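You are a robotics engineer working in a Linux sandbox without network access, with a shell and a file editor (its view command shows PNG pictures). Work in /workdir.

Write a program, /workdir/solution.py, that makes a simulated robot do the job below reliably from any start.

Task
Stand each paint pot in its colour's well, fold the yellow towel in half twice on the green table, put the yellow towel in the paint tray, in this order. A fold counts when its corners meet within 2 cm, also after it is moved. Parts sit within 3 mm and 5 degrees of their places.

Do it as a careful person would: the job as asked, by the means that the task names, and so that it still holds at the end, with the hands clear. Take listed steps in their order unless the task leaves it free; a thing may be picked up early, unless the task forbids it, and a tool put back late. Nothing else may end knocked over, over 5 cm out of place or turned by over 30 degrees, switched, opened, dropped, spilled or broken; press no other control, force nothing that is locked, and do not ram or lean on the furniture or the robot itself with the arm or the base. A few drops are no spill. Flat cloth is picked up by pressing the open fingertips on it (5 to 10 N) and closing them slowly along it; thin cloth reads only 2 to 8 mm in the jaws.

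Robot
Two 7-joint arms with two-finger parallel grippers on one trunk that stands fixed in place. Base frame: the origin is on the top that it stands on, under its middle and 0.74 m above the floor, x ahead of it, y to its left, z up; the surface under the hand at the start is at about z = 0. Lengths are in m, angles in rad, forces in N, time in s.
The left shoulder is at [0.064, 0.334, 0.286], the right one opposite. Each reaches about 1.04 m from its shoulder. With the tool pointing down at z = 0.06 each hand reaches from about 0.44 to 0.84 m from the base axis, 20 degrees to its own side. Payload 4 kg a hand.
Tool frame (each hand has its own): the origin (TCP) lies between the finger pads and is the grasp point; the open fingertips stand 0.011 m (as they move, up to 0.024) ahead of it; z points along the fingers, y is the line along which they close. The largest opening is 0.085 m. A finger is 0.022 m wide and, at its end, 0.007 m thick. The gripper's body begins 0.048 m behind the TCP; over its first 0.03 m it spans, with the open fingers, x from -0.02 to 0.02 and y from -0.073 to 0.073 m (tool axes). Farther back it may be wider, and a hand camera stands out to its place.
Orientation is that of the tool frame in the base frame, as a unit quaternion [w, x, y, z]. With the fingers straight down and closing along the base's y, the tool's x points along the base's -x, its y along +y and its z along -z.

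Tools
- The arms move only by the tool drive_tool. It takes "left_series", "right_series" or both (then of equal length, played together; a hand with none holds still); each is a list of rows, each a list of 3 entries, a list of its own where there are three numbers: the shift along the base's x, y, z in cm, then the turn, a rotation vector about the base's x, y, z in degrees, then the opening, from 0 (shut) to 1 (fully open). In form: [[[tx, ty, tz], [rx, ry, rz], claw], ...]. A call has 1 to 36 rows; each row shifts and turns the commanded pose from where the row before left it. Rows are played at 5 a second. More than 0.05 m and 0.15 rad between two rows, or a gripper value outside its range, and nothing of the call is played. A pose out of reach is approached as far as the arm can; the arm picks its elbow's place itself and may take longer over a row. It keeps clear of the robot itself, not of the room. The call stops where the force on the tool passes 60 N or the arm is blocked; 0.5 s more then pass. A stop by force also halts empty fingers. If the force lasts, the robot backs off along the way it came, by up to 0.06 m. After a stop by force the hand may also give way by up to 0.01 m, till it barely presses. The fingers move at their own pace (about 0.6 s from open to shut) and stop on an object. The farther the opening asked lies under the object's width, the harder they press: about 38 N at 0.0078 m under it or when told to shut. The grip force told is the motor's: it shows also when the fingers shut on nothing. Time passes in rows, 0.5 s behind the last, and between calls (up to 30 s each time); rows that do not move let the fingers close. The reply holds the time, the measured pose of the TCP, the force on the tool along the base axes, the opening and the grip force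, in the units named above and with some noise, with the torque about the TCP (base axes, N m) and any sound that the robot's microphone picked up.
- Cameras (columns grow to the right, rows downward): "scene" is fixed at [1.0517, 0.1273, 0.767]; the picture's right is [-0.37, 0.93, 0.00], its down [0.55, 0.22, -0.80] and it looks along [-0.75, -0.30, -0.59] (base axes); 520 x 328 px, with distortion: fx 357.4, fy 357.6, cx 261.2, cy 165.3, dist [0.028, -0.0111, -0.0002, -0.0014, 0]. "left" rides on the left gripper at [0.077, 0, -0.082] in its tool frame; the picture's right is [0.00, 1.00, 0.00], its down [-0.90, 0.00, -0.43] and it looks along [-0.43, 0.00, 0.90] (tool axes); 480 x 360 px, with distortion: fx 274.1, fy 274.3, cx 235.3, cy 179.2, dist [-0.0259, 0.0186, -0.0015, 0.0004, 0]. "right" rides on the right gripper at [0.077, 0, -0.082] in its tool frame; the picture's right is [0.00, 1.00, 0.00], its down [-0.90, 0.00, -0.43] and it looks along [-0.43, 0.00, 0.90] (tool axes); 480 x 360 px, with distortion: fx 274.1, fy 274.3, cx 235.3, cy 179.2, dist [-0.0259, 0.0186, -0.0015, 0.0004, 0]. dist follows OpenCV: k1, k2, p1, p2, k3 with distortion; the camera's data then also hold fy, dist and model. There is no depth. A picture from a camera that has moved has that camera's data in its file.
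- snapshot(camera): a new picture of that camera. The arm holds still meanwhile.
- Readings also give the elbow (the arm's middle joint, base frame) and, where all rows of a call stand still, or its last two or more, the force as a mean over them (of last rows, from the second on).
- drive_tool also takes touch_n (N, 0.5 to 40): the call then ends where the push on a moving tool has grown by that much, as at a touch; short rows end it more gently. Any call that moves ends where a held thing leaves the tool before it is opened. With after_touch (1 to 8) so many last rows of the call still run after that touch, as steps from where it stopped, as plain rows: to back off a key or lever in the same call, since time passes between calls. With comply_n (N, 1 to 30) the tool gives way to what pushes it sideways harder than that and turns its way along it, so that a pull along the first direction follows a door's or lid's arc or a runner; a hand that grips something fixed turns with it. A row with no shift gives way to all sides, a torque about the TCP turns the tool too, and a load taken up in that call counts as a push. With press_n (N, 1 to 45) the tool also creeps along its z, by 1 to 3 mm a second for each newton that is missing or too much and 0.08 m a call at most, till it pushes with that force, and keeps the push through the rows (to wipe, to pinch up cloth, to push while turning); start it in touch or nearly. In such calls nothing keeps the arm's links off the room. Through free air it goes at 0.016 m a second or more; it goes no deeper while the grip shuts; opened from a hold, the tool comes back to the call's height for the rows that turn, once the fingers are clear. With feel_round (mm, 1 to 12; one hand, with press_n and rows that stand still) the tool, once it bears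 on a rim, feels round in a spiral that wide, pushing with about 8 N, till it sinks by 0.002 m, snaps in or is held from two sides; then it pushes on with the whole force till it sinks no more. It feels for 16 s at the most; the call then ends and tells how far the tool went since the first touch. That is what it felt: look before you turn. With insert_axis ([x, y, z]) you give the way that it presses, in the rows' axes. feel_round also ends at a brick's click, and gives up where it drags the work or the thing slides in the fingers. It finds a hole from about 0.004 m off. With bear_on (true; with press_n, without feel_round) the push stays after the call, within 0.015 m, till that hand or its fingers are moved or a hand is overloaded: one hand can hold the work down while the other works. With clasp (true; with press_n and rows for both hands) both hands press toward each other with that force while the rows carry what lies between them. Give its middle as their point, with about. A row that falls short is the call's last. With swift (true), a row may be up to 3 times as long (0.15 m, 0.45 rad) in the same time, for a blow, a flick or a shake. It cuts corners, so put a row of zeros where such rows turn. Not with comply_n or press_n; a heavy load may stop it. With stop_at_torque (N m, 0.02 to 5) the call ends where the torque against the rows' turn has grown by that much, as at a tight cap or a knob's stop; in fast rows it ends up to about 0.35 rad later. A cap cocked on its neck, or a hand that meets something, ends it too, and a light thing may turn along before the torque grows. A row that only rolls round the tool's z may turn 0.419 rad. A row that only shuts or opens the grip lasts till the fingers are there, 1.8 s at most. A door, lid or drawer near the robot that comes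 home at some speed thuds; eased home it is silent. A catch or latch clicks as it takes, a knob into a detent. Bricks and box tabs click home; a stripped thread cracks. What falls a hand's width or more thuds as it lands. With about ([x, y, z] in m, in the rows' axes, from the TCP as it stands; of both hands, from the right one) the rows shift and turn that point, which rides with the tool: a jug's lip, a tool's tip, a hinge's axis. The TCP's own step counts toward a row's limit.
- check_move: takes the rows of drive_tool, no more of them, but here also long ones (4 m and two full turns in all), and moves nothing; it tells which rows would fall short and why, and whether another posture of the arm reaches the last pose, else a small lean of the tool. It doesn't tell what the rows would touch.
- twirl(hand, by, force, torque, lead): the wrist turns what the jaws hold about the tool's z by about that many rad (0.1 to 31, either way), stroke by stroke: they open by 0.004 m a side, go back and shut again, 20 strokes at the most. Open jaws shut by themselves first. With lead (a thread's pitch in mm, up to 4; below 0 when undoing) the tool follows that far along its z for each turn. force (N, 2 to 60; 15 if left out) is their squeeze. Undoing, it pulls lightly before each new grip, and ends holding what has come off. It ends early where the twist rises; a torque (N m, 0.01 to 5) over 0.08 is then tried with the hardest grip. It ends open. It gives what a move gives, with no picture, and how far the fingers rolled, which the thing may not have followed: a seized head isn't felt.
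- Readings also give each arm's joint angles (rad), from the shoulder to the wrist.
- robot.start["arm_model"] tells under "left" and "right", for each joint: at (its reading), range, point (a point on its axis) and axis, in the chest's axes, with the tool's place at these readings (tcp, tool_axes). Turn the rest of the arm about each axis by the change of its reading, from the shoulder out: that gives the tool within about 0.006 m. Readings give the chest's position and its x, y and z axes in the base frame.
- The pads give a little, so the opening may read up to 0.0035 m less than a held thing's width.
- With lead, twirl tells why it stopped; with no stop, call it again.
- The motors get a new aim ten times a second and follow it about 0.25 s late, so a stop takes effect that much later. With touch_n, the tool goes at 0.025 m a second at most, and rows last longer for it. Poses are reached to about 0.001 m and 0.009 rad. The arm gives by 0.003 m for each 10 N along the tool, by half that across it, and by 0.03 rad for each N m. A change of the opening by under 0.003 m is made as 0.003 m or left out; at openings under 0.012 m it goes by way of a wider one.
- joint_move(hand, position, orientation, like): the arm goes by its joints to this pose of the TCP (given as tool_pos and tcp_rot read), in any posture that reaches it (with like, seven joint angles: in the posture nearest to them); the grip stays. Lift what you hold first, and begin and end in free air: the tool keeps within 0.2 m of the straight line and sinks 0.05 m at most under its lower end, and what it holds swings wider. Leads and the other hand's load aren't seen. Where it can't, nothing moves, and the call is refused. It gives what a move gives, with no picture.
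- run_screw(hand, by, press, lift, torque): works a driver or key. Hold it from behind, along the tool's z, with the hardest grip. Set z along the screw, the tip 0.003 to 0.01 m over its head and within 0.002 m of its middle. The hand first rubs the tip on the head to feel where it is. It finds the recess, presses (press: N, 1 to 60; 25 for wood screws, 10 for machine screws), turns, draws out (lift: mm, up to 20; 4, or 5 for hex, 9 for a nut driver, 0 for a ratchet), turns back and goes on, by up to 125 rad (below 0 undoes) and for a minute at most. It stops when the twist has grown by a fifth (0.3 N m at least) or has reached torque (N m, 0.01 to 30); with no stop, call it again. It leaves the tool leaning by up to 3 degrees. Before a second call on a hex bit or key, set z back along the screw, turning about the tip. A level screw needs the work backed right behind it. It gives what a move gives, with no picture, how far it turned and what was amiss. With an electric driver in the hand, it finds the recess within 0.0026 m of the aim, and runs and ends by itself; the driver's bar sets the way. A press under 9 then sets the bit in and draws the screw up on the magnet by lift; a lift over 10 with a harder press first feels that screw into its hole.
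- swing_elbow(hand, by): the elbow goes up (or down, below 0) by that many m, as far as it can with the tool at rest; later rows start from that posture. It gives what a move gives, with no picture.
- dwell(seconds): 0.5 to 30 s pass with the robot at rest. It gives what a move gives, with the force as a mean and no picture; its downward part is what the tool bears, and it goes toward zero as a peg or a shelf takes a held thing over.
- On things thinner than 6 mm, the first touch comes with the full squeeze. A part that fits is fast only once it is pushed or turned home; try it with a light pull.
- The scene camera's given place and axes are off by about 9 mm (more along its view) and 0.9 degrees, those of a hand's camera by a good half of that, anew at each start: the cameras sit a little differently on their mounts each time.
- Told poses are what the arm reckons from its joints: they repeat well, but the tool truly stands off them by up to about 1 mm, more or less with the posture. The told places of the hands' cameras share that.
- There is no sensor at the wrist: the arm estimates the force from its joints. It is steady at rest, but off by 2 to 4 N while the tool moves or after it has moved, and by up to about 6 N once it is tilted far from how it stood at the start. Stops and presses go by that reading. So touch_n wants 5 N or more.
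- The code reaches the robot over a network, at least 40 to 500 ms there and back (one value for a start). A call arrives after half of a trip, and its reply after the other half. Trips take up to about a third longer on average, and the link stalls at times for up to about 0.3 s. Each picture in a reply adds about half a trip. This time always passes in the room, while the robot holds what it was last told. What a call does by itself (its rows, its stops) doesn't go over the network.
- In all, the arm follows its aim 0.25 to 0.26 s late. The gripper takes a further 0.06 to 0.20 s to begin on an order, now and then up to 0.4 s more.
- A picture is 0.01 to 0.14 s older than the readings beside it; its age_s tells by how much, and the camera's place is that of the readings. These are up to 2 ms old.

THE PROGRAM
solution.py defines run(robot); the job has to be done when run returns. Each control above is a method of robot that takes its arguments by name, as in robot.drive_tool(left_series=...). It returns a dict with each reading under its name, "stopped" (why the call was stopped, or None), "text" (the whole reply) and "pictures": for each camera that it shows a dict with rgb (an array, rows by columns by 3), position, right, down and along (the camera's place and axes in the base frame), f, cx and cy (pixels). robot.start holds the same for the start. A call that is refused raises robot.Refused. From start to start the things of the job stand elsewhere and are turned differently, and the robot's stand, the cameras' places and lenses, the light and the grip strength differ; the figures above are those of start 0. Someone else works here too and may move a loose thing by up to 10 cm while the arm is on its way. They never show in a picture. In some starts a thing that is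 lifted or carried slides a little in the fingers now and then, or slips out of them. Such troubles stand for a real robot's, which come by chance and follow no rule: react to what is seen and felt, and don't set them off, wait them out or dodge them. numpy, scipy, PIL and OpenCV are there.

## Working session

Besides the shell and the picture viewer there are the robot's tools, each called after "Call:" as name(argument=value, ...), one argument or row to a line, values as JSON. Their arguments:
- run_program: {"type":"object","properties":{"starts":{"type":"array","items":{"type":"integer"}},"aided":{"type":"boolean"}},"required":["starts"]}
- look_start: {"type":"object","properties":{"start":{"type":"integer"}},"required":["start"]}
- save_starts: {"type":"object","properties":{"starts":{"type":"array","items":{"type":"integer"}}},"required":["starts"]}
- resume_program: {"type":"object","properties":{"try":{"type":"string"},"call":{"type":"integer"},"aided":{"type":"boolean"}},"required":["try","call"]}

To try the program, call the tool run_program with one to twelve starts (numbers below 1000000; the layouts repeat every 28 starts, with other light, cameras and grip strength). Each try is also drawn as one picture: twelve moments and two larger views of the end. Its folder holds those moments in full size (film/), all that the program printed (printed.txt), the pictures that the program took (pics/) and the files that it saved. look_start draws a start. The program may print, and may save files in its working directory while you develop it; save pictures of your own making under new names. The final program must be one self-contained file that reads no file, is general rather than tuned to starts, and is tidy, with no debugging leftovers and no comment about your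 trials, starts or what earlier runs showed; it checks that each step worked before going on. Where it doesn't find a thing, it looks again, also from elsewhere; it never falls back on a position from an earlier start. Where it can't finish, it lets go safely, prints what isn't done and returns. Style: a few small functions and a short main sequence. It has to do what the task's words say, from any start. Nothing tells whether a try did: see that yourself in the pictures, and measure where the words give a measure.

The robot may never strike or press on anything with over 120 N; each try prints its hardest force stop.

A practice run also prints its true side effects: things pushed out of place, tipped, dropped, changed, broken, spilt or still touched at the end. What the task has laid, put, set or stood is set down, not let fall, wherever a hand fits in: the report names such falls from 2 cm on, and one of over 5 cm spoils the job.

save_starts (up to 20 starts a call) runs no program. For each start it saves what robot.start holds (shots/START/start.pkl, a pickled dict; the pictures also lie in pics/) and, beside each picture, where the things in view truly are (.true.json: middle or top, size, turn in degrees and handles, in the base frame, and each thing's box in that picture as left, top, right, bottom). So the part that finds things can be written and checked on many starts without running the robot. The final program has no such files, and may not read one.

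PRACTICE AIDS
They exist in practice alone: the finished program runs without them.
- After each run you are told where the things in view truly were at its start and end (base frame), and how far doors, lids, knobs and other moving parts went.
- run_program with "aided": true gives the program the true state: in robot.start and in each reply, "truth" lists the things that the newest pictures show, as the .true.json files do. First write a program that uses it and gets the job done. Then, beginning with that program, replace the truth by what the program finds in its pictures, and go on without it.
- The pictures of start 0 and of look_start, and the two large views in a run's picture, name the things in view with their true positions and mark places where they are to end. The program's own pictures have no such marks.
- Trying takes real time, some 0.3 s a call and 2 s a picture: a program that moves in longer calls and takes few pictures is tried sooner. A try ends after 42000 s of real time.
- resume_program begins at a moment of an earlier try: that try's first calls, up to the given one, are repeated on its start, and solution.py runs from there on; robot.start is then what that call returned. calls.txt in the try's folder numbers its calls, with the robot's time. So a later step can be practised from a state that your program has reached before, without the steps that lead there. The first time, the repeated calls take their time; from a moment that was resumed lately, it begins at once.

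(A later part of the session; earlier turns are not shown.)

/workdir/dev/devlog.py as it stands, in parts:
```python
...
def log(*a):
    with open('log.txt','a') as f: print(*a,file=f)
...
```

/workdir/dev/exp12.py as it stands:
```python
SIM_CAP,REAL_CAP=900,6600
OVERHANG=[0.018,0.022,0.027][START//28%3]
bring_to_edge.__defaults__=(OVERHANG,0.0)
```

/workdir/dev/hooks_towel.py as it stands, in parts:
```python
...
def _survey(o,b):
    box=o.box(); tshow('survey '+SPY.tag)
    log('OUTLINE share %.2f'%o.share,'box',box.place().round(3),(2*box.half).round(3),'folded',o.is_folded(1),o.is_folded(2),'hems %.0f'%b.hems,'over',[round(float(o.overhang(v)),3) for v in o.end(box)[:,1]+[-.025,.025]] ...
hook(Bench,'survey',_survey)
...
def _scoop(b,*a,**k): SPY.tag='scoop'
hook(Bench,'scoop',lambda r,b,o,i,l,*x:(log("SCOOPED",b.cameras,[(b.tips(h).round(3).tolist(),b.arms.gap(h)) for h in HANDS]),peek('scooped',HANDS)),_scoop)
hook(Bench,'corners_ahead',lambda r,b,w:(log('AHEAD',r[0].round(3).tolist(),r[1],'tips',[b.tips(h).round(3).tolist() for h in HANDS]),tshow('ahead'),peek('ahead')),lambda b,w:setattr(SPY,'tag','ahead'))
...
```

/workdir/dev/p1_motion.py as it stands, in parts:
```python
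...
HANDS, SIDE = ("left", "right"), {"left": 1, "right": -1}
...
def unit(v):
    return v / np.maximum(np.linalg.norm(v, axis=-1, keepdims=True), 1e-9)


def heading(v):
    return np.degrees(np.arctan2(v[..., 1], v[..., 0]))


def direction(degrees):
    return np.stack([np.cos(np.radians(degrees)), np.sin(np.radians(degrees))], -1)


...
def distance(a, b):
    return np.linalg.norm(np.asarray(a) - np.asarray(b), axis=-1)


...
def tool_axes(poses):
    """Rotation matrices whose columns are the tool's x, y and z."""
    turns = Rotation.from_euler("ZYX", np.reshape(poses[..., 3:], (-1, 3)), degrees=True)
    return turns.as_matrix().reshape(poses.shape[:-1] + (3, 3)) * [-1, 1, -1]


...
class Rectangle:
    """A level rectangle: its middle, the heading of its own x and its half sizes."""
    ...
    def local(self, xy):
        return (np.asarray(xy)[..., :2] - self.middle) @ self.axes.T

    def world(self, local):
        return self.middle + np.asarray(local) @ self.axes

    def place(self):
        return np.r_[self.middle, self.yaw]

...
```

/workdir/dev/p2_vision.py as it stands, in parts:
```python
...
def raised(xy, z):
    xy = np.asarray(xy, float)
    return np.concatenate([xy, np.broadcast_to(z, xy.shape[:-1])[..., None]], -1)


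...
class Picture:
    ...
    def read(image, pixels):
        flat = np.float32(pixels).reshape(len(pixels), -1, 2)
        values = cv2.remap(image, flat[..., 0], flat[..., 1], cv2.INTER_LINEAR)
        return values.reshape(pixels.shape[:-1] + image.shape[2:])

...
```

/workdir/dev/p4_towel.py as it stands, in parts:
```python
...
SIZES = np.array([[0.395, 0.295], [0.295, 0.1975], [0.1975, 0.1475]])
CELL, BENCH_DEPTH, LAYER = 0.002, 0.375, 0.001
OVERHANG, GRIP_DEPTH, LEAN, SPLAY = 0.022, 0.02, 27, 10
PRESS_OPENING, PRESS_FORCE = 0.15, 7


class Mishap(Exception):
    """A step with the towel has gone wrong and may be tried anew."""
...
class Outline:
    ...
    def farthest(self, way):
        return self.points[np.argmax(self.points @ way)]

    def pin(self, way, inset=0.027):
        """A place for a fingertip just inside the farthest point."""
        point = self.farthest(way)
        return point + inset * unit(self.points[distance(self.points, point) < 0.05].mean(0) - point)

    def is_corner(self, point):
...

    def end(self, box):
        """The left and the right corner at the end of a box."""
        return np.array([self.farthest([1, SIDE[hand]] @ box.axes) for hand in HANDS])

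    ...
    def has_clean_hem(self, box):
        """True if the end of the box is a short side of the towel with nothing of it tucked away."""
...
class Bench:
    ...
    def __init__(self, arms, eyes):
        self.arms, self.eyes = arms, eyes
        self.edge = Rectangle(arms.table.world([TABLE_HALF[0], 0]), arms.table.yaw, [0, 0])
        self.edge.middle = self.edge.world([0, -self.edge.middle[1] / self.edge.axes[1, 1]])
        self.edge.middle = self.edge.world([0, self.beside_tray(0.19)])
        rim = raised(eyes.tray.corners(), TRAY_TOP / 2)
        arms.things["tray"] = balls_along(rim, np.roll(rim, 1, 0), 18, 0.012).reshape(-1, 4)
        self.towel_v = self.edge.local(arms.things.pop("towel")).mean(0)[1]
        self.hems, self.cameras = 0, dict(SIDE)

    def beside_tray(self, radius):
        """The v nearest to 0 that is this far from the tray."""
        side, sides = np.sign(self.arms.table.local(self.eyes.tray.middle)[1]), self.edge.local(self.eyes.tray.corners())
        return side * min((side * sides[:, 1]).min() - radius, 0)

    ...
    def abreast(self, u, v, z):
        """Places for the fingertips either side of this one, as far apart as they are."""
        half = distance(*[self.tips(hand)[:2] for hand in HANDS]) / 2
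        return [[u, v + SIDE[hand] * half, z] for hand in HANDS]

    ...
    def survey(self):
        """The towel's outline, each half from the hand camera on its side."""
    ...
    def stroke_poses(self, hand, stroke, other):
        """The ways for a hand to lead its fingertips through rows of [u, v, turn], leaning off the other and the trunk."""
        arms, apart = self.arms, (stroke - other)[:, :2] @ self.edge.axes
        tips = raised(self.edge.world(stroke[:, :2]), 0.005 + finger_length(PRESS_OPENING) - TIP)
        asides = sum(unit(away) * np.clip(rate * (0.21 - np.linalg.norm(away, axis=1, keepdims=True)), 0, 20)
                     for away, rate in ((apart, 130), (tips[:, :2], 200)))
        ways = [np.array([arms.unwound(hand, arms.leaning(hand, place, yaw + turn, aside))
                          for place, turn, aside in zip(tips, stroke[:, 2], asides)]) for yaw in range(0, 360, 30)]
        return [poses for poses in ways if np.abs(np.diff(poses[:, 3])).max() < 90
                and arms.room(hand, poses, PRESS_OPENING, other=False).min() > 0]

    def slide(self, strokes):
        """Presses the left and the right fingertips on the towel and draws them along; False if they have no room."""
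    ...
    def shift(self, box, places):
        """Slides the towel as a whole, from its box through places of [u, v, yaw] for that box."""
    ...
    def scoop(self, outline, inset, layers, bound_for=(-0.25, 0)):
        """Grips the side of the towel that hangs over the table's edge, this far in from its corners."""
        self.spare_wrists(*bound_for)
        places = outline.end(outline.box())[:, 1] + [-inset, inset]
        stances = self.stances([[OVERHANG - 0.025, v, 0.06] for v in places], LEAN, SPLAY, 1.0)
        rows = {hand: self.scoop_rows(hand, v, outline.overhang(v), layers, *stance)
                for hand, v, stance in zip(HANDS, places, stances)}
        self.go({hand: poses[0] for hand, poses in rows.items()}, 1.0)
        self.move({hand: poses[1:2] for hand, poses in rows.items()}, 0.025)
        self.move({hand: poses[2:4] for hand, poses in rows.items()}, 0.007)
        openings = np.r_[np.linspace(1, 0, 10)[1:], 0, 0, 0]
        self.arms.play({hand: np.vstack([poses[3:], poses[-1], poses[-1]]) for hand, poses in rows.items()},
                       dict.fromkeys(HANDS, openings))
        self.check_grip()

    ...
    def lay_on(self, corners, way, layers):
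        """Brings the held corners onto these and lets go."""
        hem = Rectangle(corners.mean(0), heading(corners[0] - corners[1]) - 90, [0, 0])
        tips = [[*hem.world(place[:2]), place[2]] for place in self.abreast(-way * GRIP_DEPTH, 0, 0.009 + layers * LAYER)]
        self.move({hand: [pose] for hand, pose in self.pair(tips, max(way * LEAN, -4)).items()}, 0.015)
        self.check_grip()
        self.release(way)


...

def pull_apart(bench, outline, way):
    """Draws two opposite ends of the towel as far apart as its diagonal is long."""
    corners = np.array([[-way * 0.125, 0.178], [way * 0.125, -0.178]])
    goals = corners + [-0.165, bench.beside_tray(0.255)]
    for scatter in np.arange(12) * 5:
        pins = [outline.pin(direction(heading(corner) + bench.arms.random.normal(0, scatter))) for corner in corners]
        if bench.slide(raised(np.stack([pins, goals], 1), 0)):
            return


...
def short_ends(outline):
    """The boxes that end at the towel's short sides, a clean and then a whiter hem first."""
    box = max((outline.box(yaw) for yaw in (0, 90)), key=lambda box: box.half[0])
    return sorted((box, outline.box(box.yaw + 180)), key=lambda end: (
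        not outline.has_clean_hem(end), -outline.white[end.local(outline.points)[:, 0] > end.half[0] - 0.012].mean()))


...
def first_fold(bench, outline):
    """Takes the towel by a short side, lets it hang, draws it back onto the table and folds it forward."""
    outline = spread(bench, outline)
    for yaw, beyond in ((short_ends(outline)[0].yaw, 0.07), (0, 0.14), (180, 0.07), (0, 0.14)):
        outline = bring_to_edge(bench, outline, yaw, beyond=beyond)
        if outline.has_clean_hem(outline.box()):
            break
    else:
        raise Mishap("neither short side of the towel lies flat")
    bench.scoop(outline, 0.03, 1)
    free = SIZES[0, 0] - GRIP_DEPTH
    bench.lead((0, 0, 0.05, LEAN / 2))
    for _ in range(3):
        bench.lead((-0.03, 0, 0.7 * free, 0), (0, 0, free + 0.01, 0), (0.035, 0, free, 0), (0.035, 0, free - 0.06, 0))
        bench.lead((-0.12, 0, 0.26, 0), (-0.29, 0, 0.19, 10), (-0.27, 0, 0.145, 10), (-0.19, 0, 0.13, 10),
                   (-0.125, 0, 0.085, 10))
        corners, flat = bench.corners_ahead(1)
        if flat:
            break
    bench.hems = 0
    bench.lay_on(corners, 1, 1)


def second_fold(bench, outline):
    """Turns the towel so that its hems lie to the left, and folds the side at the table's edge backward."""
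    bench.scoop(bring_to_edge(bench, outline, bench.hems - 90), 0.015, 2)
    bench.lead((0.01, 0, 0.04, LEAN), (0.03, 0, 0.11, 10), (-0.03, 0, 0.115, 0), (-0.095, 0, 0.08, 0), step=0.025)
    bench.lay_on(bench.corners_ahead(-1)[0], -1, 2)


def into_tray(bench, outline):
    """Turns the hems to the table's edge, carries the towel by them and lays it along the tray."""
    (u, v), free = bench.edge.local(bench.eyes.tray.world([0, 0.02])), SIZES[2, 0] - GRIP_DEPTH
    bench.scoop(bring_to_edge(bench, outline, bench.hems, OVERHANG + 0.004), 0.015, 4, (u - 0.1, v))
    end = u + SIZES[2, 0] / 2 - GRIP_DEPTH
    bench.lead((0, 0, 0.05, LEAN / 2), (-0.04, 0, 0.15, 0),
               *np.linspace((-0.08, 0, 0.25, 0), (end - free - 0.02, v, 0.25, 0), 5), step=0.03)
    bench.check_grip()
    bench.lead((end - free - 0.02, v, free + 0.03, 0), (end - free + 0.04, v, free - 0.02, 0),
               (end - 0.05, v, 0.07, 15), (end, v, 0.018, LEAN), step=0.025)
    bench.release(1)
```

```bash
cd /workdir; cat > /tmp/b.py <<'E'
import re,glob,numpy as np
rows=[]
for d in sorted(glob.glob('runs/017_start*')):
    L=open(d+'/log.txt').read().split('\n'); cur={}; tag=''
    for l in L:
        if l.startswith('>>'): tag=l.split()[1]
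        m=re.match(r"\[(\d+)\] t=\S+ r=\S+ (\w) (\d+) \{'press_n': 7\} (\[.*?\]) F (\[.*?\]) gap (\S+) q (\[.*?\]) ?(.*)",l)
        if m: rows.append((d[-2:],tag,int(m[1]),m[2],int(m[3]),eval(m[4]),eval(m[5]),eval(m[7]),m[8].strip()))
import collections
for tag in ('pull_apart','draw_over_edge','bring_to_edge'):
  for h in 'LR':
    for still in (True,False):
        F=np.array([r[6][2] for r in rows if r[1]==tag and r[3]==h and (r[4]==3)==still])
        print(tag,h,'still' if still else 'moved',len(F),np.percentile(F,[0,5,25,50,75,95,100]).round(1))
print([r for r in rows if r[8]][:6])
for r in rows:
    if r[6][2]<3 and r[4]>3: print(r[:8])
E
python3 /tmp/b.py | cut -c1-200 | head -60
```

```text
pull_apart L still 129 [ 0.   2.5  5.3  6.4  7.8  8.9 10.4]
pull_apart L moved 41 [-0.2  3.9  5.2  6.3  7.2 10.6 13. ]
pull_apart R still 129 [ 2.8  3.5  5.5  6.9  8.3  9.8 23. ]
pull_apart R moved 41 [ 1.1  2.5  5.2  6.5  7.5  8.8 12.3]
draw_over_edge L still 83 [ 1.3  3.   4.9  6.6  8.   9.  10.3]
draw_over_edge L moved 83 [-0.2  1.6  4.   6.5  7.1  9.  10.4]
draw_over_edge R still 83 [ 2.2  4.4  5.5  7.1  8.   9.6 10.9]
draw_over_edge R moved 83 [-1.8 -1.   0.5  1.6  4.4  5.8  7.7]
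bring_to_edge L still 45 [2.8 3.  5.  6.7 7.6 9.3 9.9]
bring_to_edge L moved 45 [ 3.5  4.8  6.   6.9  7.9  9.7 10.7]
bring_to_edge R still 45 [ 1.7  2.9  5.1  6.9  8.5  9.5 10.4]
bring_to_edge R moved 45 [0.1 4.  5.8 6.5 7.2 8.4 8.7]
[]
('31', 'draw_over_edge', 295, 'R', 24, [0.2169, -0.4434, 0.0307], [0.1, -0.1, 0.3], [-0.7, 0.6, -0.0, 2.3, 0.1, 0.6, -1.0])
('31', 'draw_over_edge', 311, 'R', 24, [0.2139, -0.4675, 0.0304], [1.0, -0.3, 0.6], [-0.8, 0.6, -0.1, 2.3, 0.1, 0.5, -1.0])
('31', 'bring_to_edge', 319, 'R', 23, [0.2553, -0.2957, 0.0311], [1.0, 0.2, 0.3], [0.4, 0.6, 0.3, 2.3, -0.2, 0.6, -2.5])
('31', 'draw_over_edge', 383, 'R', 24, [0.218, -0.3931, 0.0341], [0.4, -0.4, 2.4], [-0.2, 0.6, 0.2, 2.4, -0.2, 0.6, -1.0])
('39', 'draw_over_edge', 226, 'R', 24, [0.2223, -0.3657, 0.0281], [-0.1, 0.1, 0.8], [-0.3, 0.7, -0.1, 2.3, 0.1, 0.6, -1.4])
('39', 'pull_apart', 234, 'R', 4, [0.22, -0.4149, 0.0286], [0.3, 1.5, 1.3], [-0.6, 0.7, -0.1, 2.3, 0.1, 0.6, -1.2])
('39', 'draw_over_edge', 242, 'R', 24, [0.2196, -0.3541, 0.0276], [1.5, 0.1, 1.1], [-0.2, 0.7, -0.1, 2.3, 0.1, 0.6, -1.5])
('39', 'draw_over_edge', 258, 'R', 24, [0.2204, -0.3585, 0.0312], [-0.5, -0.3, 1.0], [-0.3, 0.7, -0.2, 2.3, 0.2, 0.6, -1.6])
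('39', 'draw_over_edge', 274, 'R', 24, [0.2207, -0.3537, 0.0303], [-1.0, 0.2, 1.5], [-0.3, 0.7, -0.2, 2.3, 0.2, 0.6, -1.6])
('39', 'draw_over_edge', 293, 'R', 20, [0.2233, -0.3662, 0.0303], [0.0, -0.8, 1.2], [-0.3, 0.7, -0.1, 2.3, 0.1, 0.6, -1.5])
('39', 'draw_over_edge', 326, 'R', 24, [0.2198, -0.3548, 0.0299], [0.2, -1.2, 1.6], [-0.3, 0.7, -0.2, 2.3, 0.2, 0.6, -1.7])
('39', 'draw_over_edge', 353, 'R', 20, [0.2248, -0.3662, 0.0343], [0.0, 0.2, 0.6], [-0.3, 0.7, -0.2, 2.3, 0.1, 0.6, -1.5])
('39', 'draw_over_edge', 369, 'R', 24, [0.2229, -0.3672, 0.0308], [1.5, 0.1, 0.7], [-0.4, 0.7, -0.2, 2.3, 0.2, 0.6, -1.5])
('52', 'draw_over_edge', 237, 'L', 24, [0.2144, 0.1503, 0.0282], [0.2, 0.4, 0.4], [0.9, 0.6, 0.0, 2.3, -0.0, 0.4, -2.4])
('52', 'draw_over_edge', 237, 'R', 24, [0.2176, -0.1504, 0.0285], [-0.1, 0.6, 2.9], [0.9, 0.6, 0.0, 2.3, -0.0, 0.4, -2.4])
('52', 'draw_over_edge', 253, 'L', 24, [0.2164, 0.1728, 0.0289], [1.8, 0.2, 1.0], [0.9, 0.6, 0.1, 2.3, -0.1, 0.5, -2.2])
('52', 'draw_over_edge', 253, 'R', 24, [0.2177, -0.1751, 0.0277], [-0.1, 0.1, 1.0], [0.8, 0.6, 0.1, 2.3, -0.1, 0.5, -2.2])
('52', 'pull_apart', 318, 'L', 6, [0.2174, 0.1725, 0.0282], [0.1, -0.7, -0.2], [0.7, 0.6, -0.1, 2.3, 0.1, 0.5, -2.5])
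('52', 'draw_over_edge', 375, 'L', 22, [0.2159, 0.127, 0.0271], [1.2, -0.9, 2.5], [1.1, 0.6, 0.2, 2.3, -0.3, 0.4, -2.1])
('52', 'draw_over_edge', 375, 'R', 22, [0.2167, -0.1297, 0.027], [0.6, 2.5, 2.8], [0.9, 0.6, 0.0, 2.3, -0.0, 0.4, -2.4])
('52', 'draw_over_edge', 392, 'L', 24, [0.2159, 0.1262, 0.0269], [1.5, -0.8, 2.7], [0.9, 0.6, -0.0, 2.3, 0.0, 0.4, -2.5])
('52', 'draw_over_edge', 408, 'L', 24, [0.2148, 0.1274, 0.0266], [1.5, -1.8, 2.2], [1.0, 0.6, 0.1, 2.3, -0.1, 0.4, -2.3])
('52', 'draw_over_edge', 449, 'R', 24, [0.2157, -0.1269, 0.0263], [0.5, -0.1, 1.6], [1.0, 0.6, 0.1, 2.3, -0.2, 0.4, -2.3])
('52', 'draw_over_edge', 483, 'L', 24, [0.2158, 0.1269, 0.0271], [0.4, -1.5, 1.5], [1.0, 0.6, 0.1, 2.3, -0.1, 0.4, -2.4])
('56', 'draw_over_edge', 171, 'R', 24, [0.2176, -0.4289, 0.0296], [-0.7, 1.4, -1.0], [-0.5, 0.6, 0.0, 2.4, -0.0, 0.5, -1.0])
('56', 'draw_over_edge', 187, 'R', 24, [0.2168, -0.4622, 0.0295], [-0.5, 1.1, 0.0], [-0.6, 0.6, 0.1, 2.3, -0.1, 0.5, -0.8])
('56', 'draw_over_edge', 259, 'R', 24, [0.2178, -0.404, 0.0299], [-0.3, 0.6, -1.8], [-0.5, 0.6, -0.1, 2.3, 0.1, 0.6, -1.2])
('56', 'draw_over_edge', 275, 'R', 24, [0.2202, -0.3907, 0.0287], [0.0, -0.4, 1.7], [-0.4, 0.6, 0.0, 2.4, -0.0, 0.6, -1.2])
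('56', 'draw_over_edge', 291, 'R', 24, [0.218, -0.4101, 0.0311], [-0.5, 0.7, 0.0], [-0.4, 0.6, 0.0, 2.3, -0.0, 0.6, -1.1])
('56', 'draw_over_edge', 307, 'R', 24, [0.2199, -0.3999, 0.0297], [1.9, 0.4, -0.7], [-0.3, 0.6, 0.1, 2.3, -0.1, 0.6, -1.0])
('56', 'draw_over_edge', 339, 'R', 24, [0.2218, -0.3966, 0.0307], [0.3, 1.2, -1.2], [-0.2, 0.6, 0.2, 2.4, -0.2, 0.6, -0.9])
('56', 'draw_over_edge', 379, 'R', 24, [0.218, -0.4056, 0.0293], [1.4, 2.0, 1.0], [-0.3, 0.6, 0.2, 2.4, -0.2, 0.6, -1.0])
('56', 'draw_over_edge', 412, 'R', 24, [0.2182, -0.4175, 0.0308], [0.8, 1.2, -1.6], [-0.3, 0.6, 0.2, 2.3, -0.2, 0.6, -0.8])
('56', 'draw_over_edge', 428, 'R', 21, [0.2204, -0.417, 0.0311], [1.0, 1.7, 0.1], [-0.5, 0.6, 0.1, 2.3, -0.0, 0.6, -1.0])
('56', 'draw_over_edge', 444, 'R', 24, [0.2203, -0.4163, 0.0307], [0.5, 1.1, -1.1], [-0.4, 0.6, 0.1, 2.3, -0.1, 0.6, -0.9])
('56', 'draw_over_edge', 460, 'R', 24, [0.2198, -0.3999, 0.0289], [1.4, -0.1, 0.7], [-0.3, 0.6, 0.2, 2.3, -0.2, 0.6, -1.0])
('56', 'draw_over_edge', 476, 'R', 24, [0.2177, -0.3976, 0.0296], [0.2, 0.8, 0.0], [-0.3, 0.6, 0.1, 2.4, -0.1, 0.6, -1.1])
('65', 'draw_over_edge', 187, 'R', 24, [0.2189, -0.4213, 0.0284], [1.1, 0.9, -0.8], [-0.5, 0.6, 0.1, 2.3, -0.1, 0.6, -1.0])
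('65', 'draw_over_edge', 208, 'R', 24, [0.2208, -0.3645, 0.0302], [2.1, 0.7, 0.9], [-0.5, 0.7, -0.3, 2.3, 0.2, 0.6, -0.4])
('65', 'draw_over_edge', 224, 'R', 24, [0.2172, -0.4557, 0.0301], [3.0, 1.8, 0.8], [-0.8, 0.6, -0.2, 2.3, 0.2, 0.5, -1.1])
('65', 'draw_over_edge', 243, 'R', 24, [0.2211, -0.4036, 0.0312], [1.6, -0.5, -0.3], [-0.5, 0.6, -0.1, 2.3, 0.1, 0.6, -1.2])
('65', 'draw_over_edge', 259, 'R', 24, [0.2193, -0.4517, 0.0295], [2.5, 0.4, 0.6], [-0.7, 0.6, -0.0, 2.3, 0.0, 0.6, -1.0])
('65', 'draw_over_edge', 278, 'R', 24, [0.2172, -0.4573, 0.0291], [2.5, 0.2, 1.8], [-0.7, 0.6, 0.0, 2.4, -0.1, 0.5, -0.8])
('65', 'draw_over_edge', 295, 'R', 24, [0.2179, -0.4652, 0.0288], [2.7, 1.0, 0.1], [-0.6, 0.6, 0.1, 2.3, -0.1, 0.5, -0.8])
('65', 'draw_over_edge', 319, 'R', 24, [0.2175, -0.4681, 0.0282], [2.9, 0.3, 0.6], [-0.6, 0.6, 0.1, 2.3, -0.1, 0.5, -0.7])
('65', 'bring_to_edge', 327, 'R', 25, [0.2584, -0.2916, 0.0301], [2.1, 0.1, 0.1], [0.5, 0.6, 0.5, 2.4, -0.5, 0.6, -2.1])
('65', 'draw_over_edge', 392, 'R', 21, [0.2221, -0.3769, 0.0294], [2.9, 0.7, 0.4], [-0.2, 0.7, 0.2, 2.4, -0.2, 0.6, -1.0])
```

```bash
cd /workdir; ls runs/017_start39 | grep -v pkl; sed -n 225,227p runs/017_start39/calls.txt | cut -c1-400; ls runs/017_start39/pics | head -3; grep -n "def fk\|def forward" -r dev/*.py | head
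```

```text
calls.txt
film
film.png
log.txt
pics
printed.txt
solution.py
225 481.1 s drive_tool
226 487.2 s drive_tool
227 488.9 s drive_tool
000_left.json
000_left.png
000_right.json
```

```bash
cd /workdir; cat >> /tmp/b.py <<'E'
print('---')
SH={'L':np.array([.06,.33]),'R':np.array([.06,-.33])}
out=[]
for i,r in enumerate(rows):
    if i>=2 and rows[i-2][2]==r[2]-1 and rows[i-2][4]==3 and rows[i-2][3]==r[3] and rows[i-2][0]==r[0]:
        a=rows[i-2]; p0=np.array(a[5][:2]); p1=np.array(r[5][:2])
        if r[1]=='draw_over_edge': p0=p1+[0.2,0]
        if r[0]=='90' or np.linalg.norm(p1-p0)<0.04: continue
        v=(p1-p0)/np.linalg.norm(p1-p0); rad=p1-SH[r[3]]; R=np.linalg.norm(rad)
        out.append((v@rad/R,R,r[6][2],r[5][2],np.degrees(r[7][1]+r[7][3]+r[7][5]-np.pi)))
out=np.array(out)
for lo,hi in ((-1,-.8),(-.8,-.5),(-.5,-.1),(-.1,.4),(.4,1)):
  for a,b in ((0,.22),(.22,.3),(.3,.4),(.4,.5),(.5,.9)):
    m=(out[:,0]>=lo)&(out[:,0]<hi)&(out[:,1]>=a)&(out[:,1]<b)
    if m.sum(): print('radial',lo,hi,'R',a,b,m.sum(),'F %.1f sd %.1f z %.4f lean %.0f'%(out[m,2].mean(),out[m,2].std(),out[m,3].mean(),out[m,4].mean()))
E
python3 /tmp/b.py | awk '/^---/{f=1} f'
```

```text
---
radial -1 -0.8 R 0 0.22 39 F 1.3 sd 2.4 z 0.0300 lean 24
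radial -1 -0.8 R 0.22 0.3 1 F 0.3 sd 0.0 z 0.0292 lean 15
radial -1 -0.8 R 0.3 0.4 2 F 6.2 sd 0.2 z 0.0299 lean 3
radial -1 -0.8 R 0.4 0.5 13 F 5.9 sd 1.6 z 0.0259 lean 0
radial -1 -0.8 R 0.5 0.9 7 F 6.6 sd 1.0 z 0.0261 lean 3
radial -0.8 -0.5 R 0 0.22 13 F 0.7 sd 0.9 z 0.0295 lean 18
radial -0.8 -0.5 R 0.22 0.3 88 F 3.5 sd 1.5 z 0.0276 lean 11
radial -0.8 -0.5 R 0.3 0.4 3 F 9.5 sd 1.1 z 0.0257 lean 5
radial -0.8 -0.5 R 0.4 0.5 32 F 6.4 sd 1.1 z 0.0258 lean -1
radial -0.8 -0.5 R 0.5 0.9 3 F 6.4 sd 0.2 z 0.0256 lean -0
radial -0.5 -0.1 R 0 0.22 4 F 3.4 sd 1.3 z 0.0285 lean 23
radial -0.5 -0.1 R 0.22 0.3 1 F 5.8 sd 0.0 z 0.0289 lean 15
radial -0.5 -0.1 R 0.3 0.4 1 F 6.8 sd 0.0 z 0.0255 lean 3
radial -0.5 -0.1 R 0.4 0.5 32 F 7.3 sd 1.2 z 0.0259 lean -0
radial -0.5 -0.1 R 0.5 0.9 27 F 7.3 sd 0.7 z 0.0259 lean -1
radial -0.1 0.4 R 0 0.22 3 F 9.2 sd 2.6 z 0.0269 lean 21
radial -0.1 0.4 R 0.4 0.5 20 F 6.5 sd 1.1 z 0.0259 lean 0
radial -0.1 0.4 R 0.5 0.9 5 F 6.8 sd 0.6 z 0.0256 lean 1
radial 0.4 1 R 0 0.22 8 F 12.1 sd 4.8 z 0.0246 lean 16
radial 0.4 1 R 0.22 0.3 2 F 12.6 sd 0.4 z 0.0255 lean 15
radial 0.4 1 R 0.3 0.4 5 F 7.0 sd 1.0 z 0.0258 lean 2
radial 0.4 1 R 0.4 0.5 17 F 7.3 sd 1.2 z 0.0259 lean 1
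radial 0.4 1 R 0.5 0.9 4 F 6.0 sd 1.6 z 0.0265 lean 3
```

```bash
cd /workdir; cat >> /tmp/b.py <<'E'
print('+++')
S=np.array([(r[5][2],r[6][2],abs(r[7][1]+r[7][3]+r[7][5]-np.pi),r[7][6]) for r in rows if r[4]==3 and r[1]=='bring_to_edge' or r[4]==3 and r[0] in('52','56','75','39')])
for lo,hi in ((0,5),(5,10),(10,15),(15,20),(20,26),(26,40)):
    m=(np.degrees(S[:,2])>=lo)&(np.degrees(S[:,2])<hi)
    if m.sum(): print(lo,hi,m.sum(),'z %.4f F %.1f'%(np.median(S[m,0]),np.median(S[m,1])),'extra %.4f'%np.median(S[m,0]-0.024*np.cos(S[m,2])),'sin %.2f'%np.median(np.sin(S[m,2])))
E
python3 /tmp/b.py | awk '/^\+\+\+/{f=1} f'
```

```text
+++
0 5 238 z 0.0259 F 6.9 extra 0.0019 sin 0.04
5 10 76 z 0.0272 F 7.6 extra 0.0035 sin 0.16
10 15 52 z 0.0284 F 5.8 extra 0.0052 sin 0.26
20 26 9 z 0.0277 F 6.4 extra 0.0052 sin 0.35
26 40 17 z 0.0260 F 5.0 extra 0.0045 sin 0.44
```

```bash
cd /workdir; cp dev/p4_towel.py dev/p4_v017.py; cp dev/p3_pots.py dev/p3_v017.py; python3 - <<'E'
import re
p='dev/p4_towel.py'; s=open(p).read()
def rep(a,b):
    global s
    assert s.count(a)==1,(s.count(a),a); s=s.replace(a,b)
rep("OVERHANG, GRIP_DEPTH, LEAN, SPLAY = 0.022, 0.02, 27, 10\nPRESS_OPENING, PRESS_FORCE = 0.15, 7\n",
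    "OVERHANGS, GRIP_DEPTH, LEAN, SPLAY = (0.018, 0.018, 0.022), 0.02, 27, 10\nPRESS_OPENING, PRESS_FORCE = 0.15, 8\n"
    "FOLD_ALLOWANCE = np.array([-0.002, 0.005])  # the inner layer of the second fold has the shorter way round\n")
rep('''    def pin(self, way, inset=0.027):
        """A place for a fingertip just inside the farthest point."""
        point = self.farthest(way)
        return point + inset * unit(self.points[distance(self.points, point) < 0.05].mean(0) - point)
''','''    def pin(self, way, rearmost):
        """A place for a fingertip just inside the farthest point that lies ahead of the rearmost u."""
        point = self.points[np.argmax(self.points @ way - (self.points[:, 0] < rearmost))]
        return point + 0.027 * unit(self.points[distance(self.points, point) < 0.05].mean(0) - point)
''')
rep('''    def end(self, box):
''','''    def lengthwise(self):
        """The box whose x axis runs across the stripes."""
        def banding(box):
            bands = np.int32((box.local(self.points)[:, 0] + 1) / 0.004)
            return np.sum(np.bincount(bands, self.white) ** 2 / np.maximum(np.bincount(bands), 1))

        return max(self.box(0), self.box(90), key=banding)

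    def hangs_lengthwise(self):
        """True if the towel is open to its full width, with one end over the table's edge."""
        box = self.lengthwise()
        return (abs(box.yaw) < 25 and self.share > 0.6 and abs(2 * box.half[1] - SIZES[0, 1] - 0.004) < 0.015
                and min(map(self.overhang, self.end(box)[:, 1] + [-0.025, 0.025])) > 0)

    def end(self, box):
''')
rep("self.hems, self.cameras = 0, dict(SIDE)","self.hems, self.cameras, self.depths = 0, dict(SIDE), np.full(2, GRIP_DEPTH)")
rep('''                          for place, turn, aside in zip(tips, stroke[:, 2], asides)]) for yaw in range(0, 360, 30)]
''','''                          for place, turn, aside in zip(tips, stroke[:, 2], asides)]) for yaw in range(0, 360, 30)]
        for poses in ways:  # a leaning fingertip bears on its corner
            poses[:, 2] += 0.01 * np.linalg.norm(tool_axes(poses)[:, :2, 2], axis=1)
''')
rep("""        places = outline.end(outline.box())[:, 1] + [-inset, inset]
        stances = self.stances([[OVERHANG - 0.025, v, 0.06] for v in places], LEAN, SPLAY, 1.0)
""","""        corners = outline.end(outline.box())
        self.depths, places = corners[:, 0] + CELL / 2, corners[:, 1] + [-inset, inset]
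        stances = self.stances([[-0.005, v, 0.06] for v in places], LEAN, SPLAY, 1.0)
""")
rep("""        tips = [[*hem.world(place[:2]), place[2]] for place in self.abreast(-way * GRIP_DEPTH, 0, 0.009 + layers * LAYER)]
""","""        places = np.array(self.abreast(*FOLD_ALLOWANCE, 0))[:, :2] - way * np.outer(self.depths, [1, 0])
        tips = raised(hem.world(places), 0.009 + layers * LAYER)
""")
a=s.index("def pull_apart"); b=s.index("    bench.scoop(outline, 0.03, 1)")
s=s[:a]+'''def pin_choices(bench, outline, headings):
    """Places for both hands near the towel's ends that face these ways; the later ones are less exact."""
    for choice in range(12):
        ways = direction(np.array(headings) + bench.arms.random.normal(0, 4 * choice, 2))
        yield np.array([outline.pin(way, 0.012 * choice - 0.41) for way in ways])


def pull_apart(bench, outline, way):
    """Draws two opposite ends of the towel as far apart as its diagonal is long."""
    corners = np.array([[-way * 0.125, 0.178], [way * 0.125, -0.178]])
    goals = corners + [-0.165, bench.beside_tray(0.255)]
    for pins in pin_choices(bench, outline, heading(corners)):
        if bench.slide(raised(np.stack([pins, goals], 1), 0)):
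            return


def draw_over_edge(bench, outline):
    """Pushes the towel by its rear corners till it hangs from the table's edge, and draws it back up."""
    ahead = max(np.ptp(outline.points[:, 0]) - 0.33, 0)
    for pins in pin_choices(bench, outline, (135, -135)):
        pins += ahead * unit(outline.points.mean(0) - pins)
        sides = bench.beside_tray(0.255) + np.clip(distance(*pins) / 2 + 0.008, 0.08, 0.182) * np.array([1, -1])
        if bench.slide([[[*pin, 0], [-0.024, v, 0], [-0.29, v, 0]] for pin, v in zip(pins, sides)]):
            return


def best_end(outline):
    """The box that ends at the short side best fit to be gripped: clean, near the table's edge, showing its hem."""
    box = outline.lengthwise()
    return min(box, outline.box(box.yaw + 180), key=lambda end: (
        not outline.has_clean_hem(end), abs(end.yaw) > 135,
        -outline.white[end.local(outline.points)[:, 0] > end.half[0] - 0.012].mean()))


def spread(bench, outline):
    """Spreads the towel till it lies open; gives its outline."""
    for passes in range(7):
        if outline.hangs_lengthwise() and (passes or outline.share < 0.85):
            return bring_to_edge(bench, outline, 0, 0)
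        if outline.share > 0.85 and (passes > 2 or outline.share > 0.92 and outline.has_clean_hem(best_end(outline))):
            return outline
        pull_apart(bench, outline, (-1) ** passes)
        draw_over_edge(bench, bench.survey())
        outline = bench.survey()
    raise Mishap("the towel does not spread")


def bring_to_edge(bench, outline, yaw, folds, beyond=0.0):
    """Slides the towel's side that faces yaw just over the table's edge, at first beyond that; gives the outline."""
    overhang, full_length = OVERHANGS[folds], SIZES[folds, 0] + 2 * CELL
    for _ in range(7):
        box = outline.box(yaw)
        front = np.array([[outline.overhang(v), v] for v in outline.end(box)[:, 1] + [-0.025, 0.025]])
        ahead, places = box.half[0], []
        if abs(box.yaw) > 25:
            radius = np.linalg.norm(box.half)
            spot = [-min(radius, BENCH_DEPTH - radius), bench.beside_tray(radius + 0.01)]
            places = [[*spot, box.yaw - np.clip(box.yaw, -103, 103) * part] for part in np.linspace(0, 1, 8)]
        elif not beyond and abs(front[:, 1].mean()) < 0.02 and np.abs(front[:, 0] - overhang).max() < 0.0055:
            return outline
        elif (front[:, 0].max() > 0 and front[:, 0].min() < 0.012
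              and box.middle[0] - box.half[0] > overhang - full_length + 0.006):
            ahead = full_length - box.half[0]  # the rest may hang out of sight
        else:
            box = Rectangle(box.middle, heading(front[0] - front[1]) - 90, box.half)
            ahead = box.local(front)[0, 0]
        yaw = places[-1][2] if places else 0
        if abs(yaw) < 1:
            places += [[overhang + more - ahead, 0, 0] for more in ([beyond, 0] if beyond else [0])]
            beyond = 0
        bench.shift(box, places)
        outline = bench.survey()
    raise Mishap("the towel does not come to the table's edge")


def first_fold(bench, outline):
    """Takes the towel by a short side, lets it hang, draws it back onto the table and folds it forward."""
    outline = spread(bench, outline)
    for yaw, beyond in ((best_end(outline).yaw, 0.07), (0, 0.14), (180, 0.07), (0, 0.14)):
        outline = bring_to_edge(bench, outline, yaw, 0, beyond)
        if outline.has_clean_hem(outline.box()):
            break
    else:
        raise Mishap("neither short side of the towel lies flat")
'''+s[b:]
rep("bench.scoop(bring_to_edge(bench, outline, bench.hems - 90), 0.015, 2)","bench.scoop(bring_to_edge(bench, outline, bench.hems - 90, 1), 0.015, 2)")
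rep("bring_to_edge(bench, outline, bench.hems, OVERHANG + 0.004)","bring_to_edge(bench, outline, bench.hems, 2)")
open(p,'w').write(s)
p='dev/hooks_towel.py'; s=open(p).read()
rep("for e in short_ends(o)] if o.share>.7 else '')","for e in (best_end(o),o.box(best_end(o).yaw+180))]+[bool(o.hangs_lengthwise())] if o.share>.6 else '')")
rep('log("SCOOPED",b.cameras,','log("SCOOPED",list(b.cameras.values()),b.depths.round(3),')
open(p,'w').write(s)
open('dev/exp12.py','w').write("SIM_CAP,REAL_CAP=1100,6000\n")
E
grep -n "OVERHANG\b\|short_ends" dev/p4_towel.py dev/p5_main.py dev/faket.py; cat dev/t_held3.py; cat /tmp/e.py; sed -n 1,40p dev/t_held2.py
```

```text
import t_held2
from t_held2 import *
import os
files=[(d,int(f[-7:-4])) for d in sorted(glob.glob('runs/017_start*')) for f in sorted(glob.glob(d+'/held*.pkl'))]
part=int(sys.argv[1]); files=files[part::2]
def fit(view,held,pose,guess,spread,play):
    lid=held.rim(POT_HEIGHT-LID_HEIGHT/2,0,0)
    def slid(n):
        turn=Rotation.from_rotvec([n[4],n[3],0]).as_matrix(); return held_at(Pot(lid+turn@(held.middle-lid)+n[:3],turn@held.axis),pose)
    scale=view[0].focal[0]/distance(slid(np.array(guess)).middle,view[0].position)
    n,share,count=fit_edges(lambda v:[slid(v).edges(view[0])],guess,np.array(spread),np.maximum(np.array([play,.003,.001])*scale,2))
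    return dict(n=n,share=share,count=count,ov=overlap(*view,slid(n)),mid=slid(n).middle,axis=slid(n).axis)
out=[]
for d,n in files:
    p,M,held,pose,t=case(d,n); down=-tool_axes(pose)[2]
    F=[fit((p,M),held,pose,np.zeros(5),[.0007]*3+[.01,.01],.002)]
    F+=[fit((p,M),held,pose,np.r_[drop*down,turn,0],[.002,.001,.003,.08,.04],.003) for drop in (0,.004,.008) for turn in (0,-.25,.25)]
    out.append(dict(d=d,k=n,t=t,nom=held_at(held,pose).middle,nomaxis=held_at(held,pose).axis,F=F))
pickle.dump(out,open(f'/tmp/held{part}.pkl','wb'))
import pickle,numpy as np
np.set_printoptions(precision=1,suppress=True,linewidth=200)
O=sorted(pickle.load(open('/tmp/held0.pkl','rb'))+pickle.load(open('/tmp/held1.pkl','rb')),key=lambda o:(o['d'],o['k']))
tilt=lambda a:np.degrees(np.arccos(min(a[2],1)))
print(len(O))
for o in O:
    F=o['F']; met=[f['share']*f['count'] for f in F]; b=int(np.argmax(met[1:]))+1; c=np.array(o['t']['centre'])
    e0,eb=1000*(F[0]['mid']-c),1000*(F[b]['mid']-c)
    if np.abs(e0).max()>1.8 or np.abs(eb).max()>1.8 or abs(tilt(F[0]['axis'])-o['t']['tilt'])>2.5 or abs(tilt(F[b]['axis'])-o['t']['tilt'])>2.5:
        print(o['d'][-7:],o['k'],o['t']['name'][:5],'true tilt',o['t']['tilt'],'nom',1000*(o['nom']-c),'%.0f'%tilt(o['nomaxis']),'| tight',e0,'%.0f'%tilt(F[0]['axis']),'%d/%d'%(met[0],F[0]['count']),'| loose',b,eb,'%.0f'%tilt(F[b]['axis']),'%d/%d'%(met[b],F[b]['count']))
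from lab import *
g=source('p1_motion.py','p2_vision.py','p3_pots.py'); globals().update(g)
NAM='black green teal blue purple pink red orange yellow'.split()
def case(d,n):
    s=pickle.load(open(glob.glob(f'{d}/s{n:03d}_*.pkl')[0],'rb')); s['pic']['rgb']=cv2.imdecode(s['png'],1)[:,:,::-1].copy()
    cal=pickle.load(open(d+'/cal.pkl','rb')); h=pickle.load(open(f'{d}/held{n:03d}.pkl','rb'))
    class A(Arms):
        def __init__(a): a.reading=s['reading']; a.opening={k:min(1,a.gap(k)/FULL_GAP) for k in HANDS}; a.things={}
    e=Eyes(A()); e.palette=cal['palette']; e.tray=Rectangle(cal['tray'][:2],cal['tray'][2],TRAY_HALF)
    p=Picture(s['pic'],cal['mounts'][s['camera']],e.robot_parts(s['camera'])); held=Pot(*h['held']); pot=held_at(held,h['pose'])
    T=[t for t in s['truth'] if 'paint pot' in t['name']]; t=min(T,key=lambda t:distance(t['centre'],pot.middle)); k=NAM.index(t['name'].split()[0])
    return p,pot_masks(p,e.palette)[k],held,h['pose'],t
def draw(p,pots,label,k=4):
    c=p.pixels(pots[0].middle); o=np.int32(c-[60,65])
    im=cv2.resize(cv2.copyMakeBorder(p.data['rgb'][:,:,::-1],0,100,0,0,0)[o[1]:o[1]+130,o[0]:o[0]+120],None,fx=k,fy=k,interpolation=cv2.INTER_CUBIC)
    for pot,col in zip(pots,[(255,0,255),(0,255,0)]):
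        _,pts,_,f=pot.edges(p)
        for q in p.pixels(pts[f]): cv2.circle(im,tuple(np.int32((q-o+0.5)*k)),1,col,-1)
    cv2.putText(im,label,(3,14),0,0.5,(255,255,255),1); return im
if __name__=='__main__':
    ims=[]
    for s,n in ((29,43),(29,106),(61,26),(61,155),(65,101),(52,203)):
        p,M,held,pose,t=case(f'runs/017_start{s}',n); r=measure_held((p,M),held,pose)
        ims.append(draw(p,[held_at(held,pose),held_at(r,pose)],f'{s} {n} true tilt {t["tilt"]} fit {np.degrees(np.arccos(held_at(r,pose).axis[2])):.0f}'))
        print(s,n,t['centre'],held_at(held,pose).middle,held_at(r,pose).middle)
    cv2.imwrite('viz/a.png',grid(ims,3))
```

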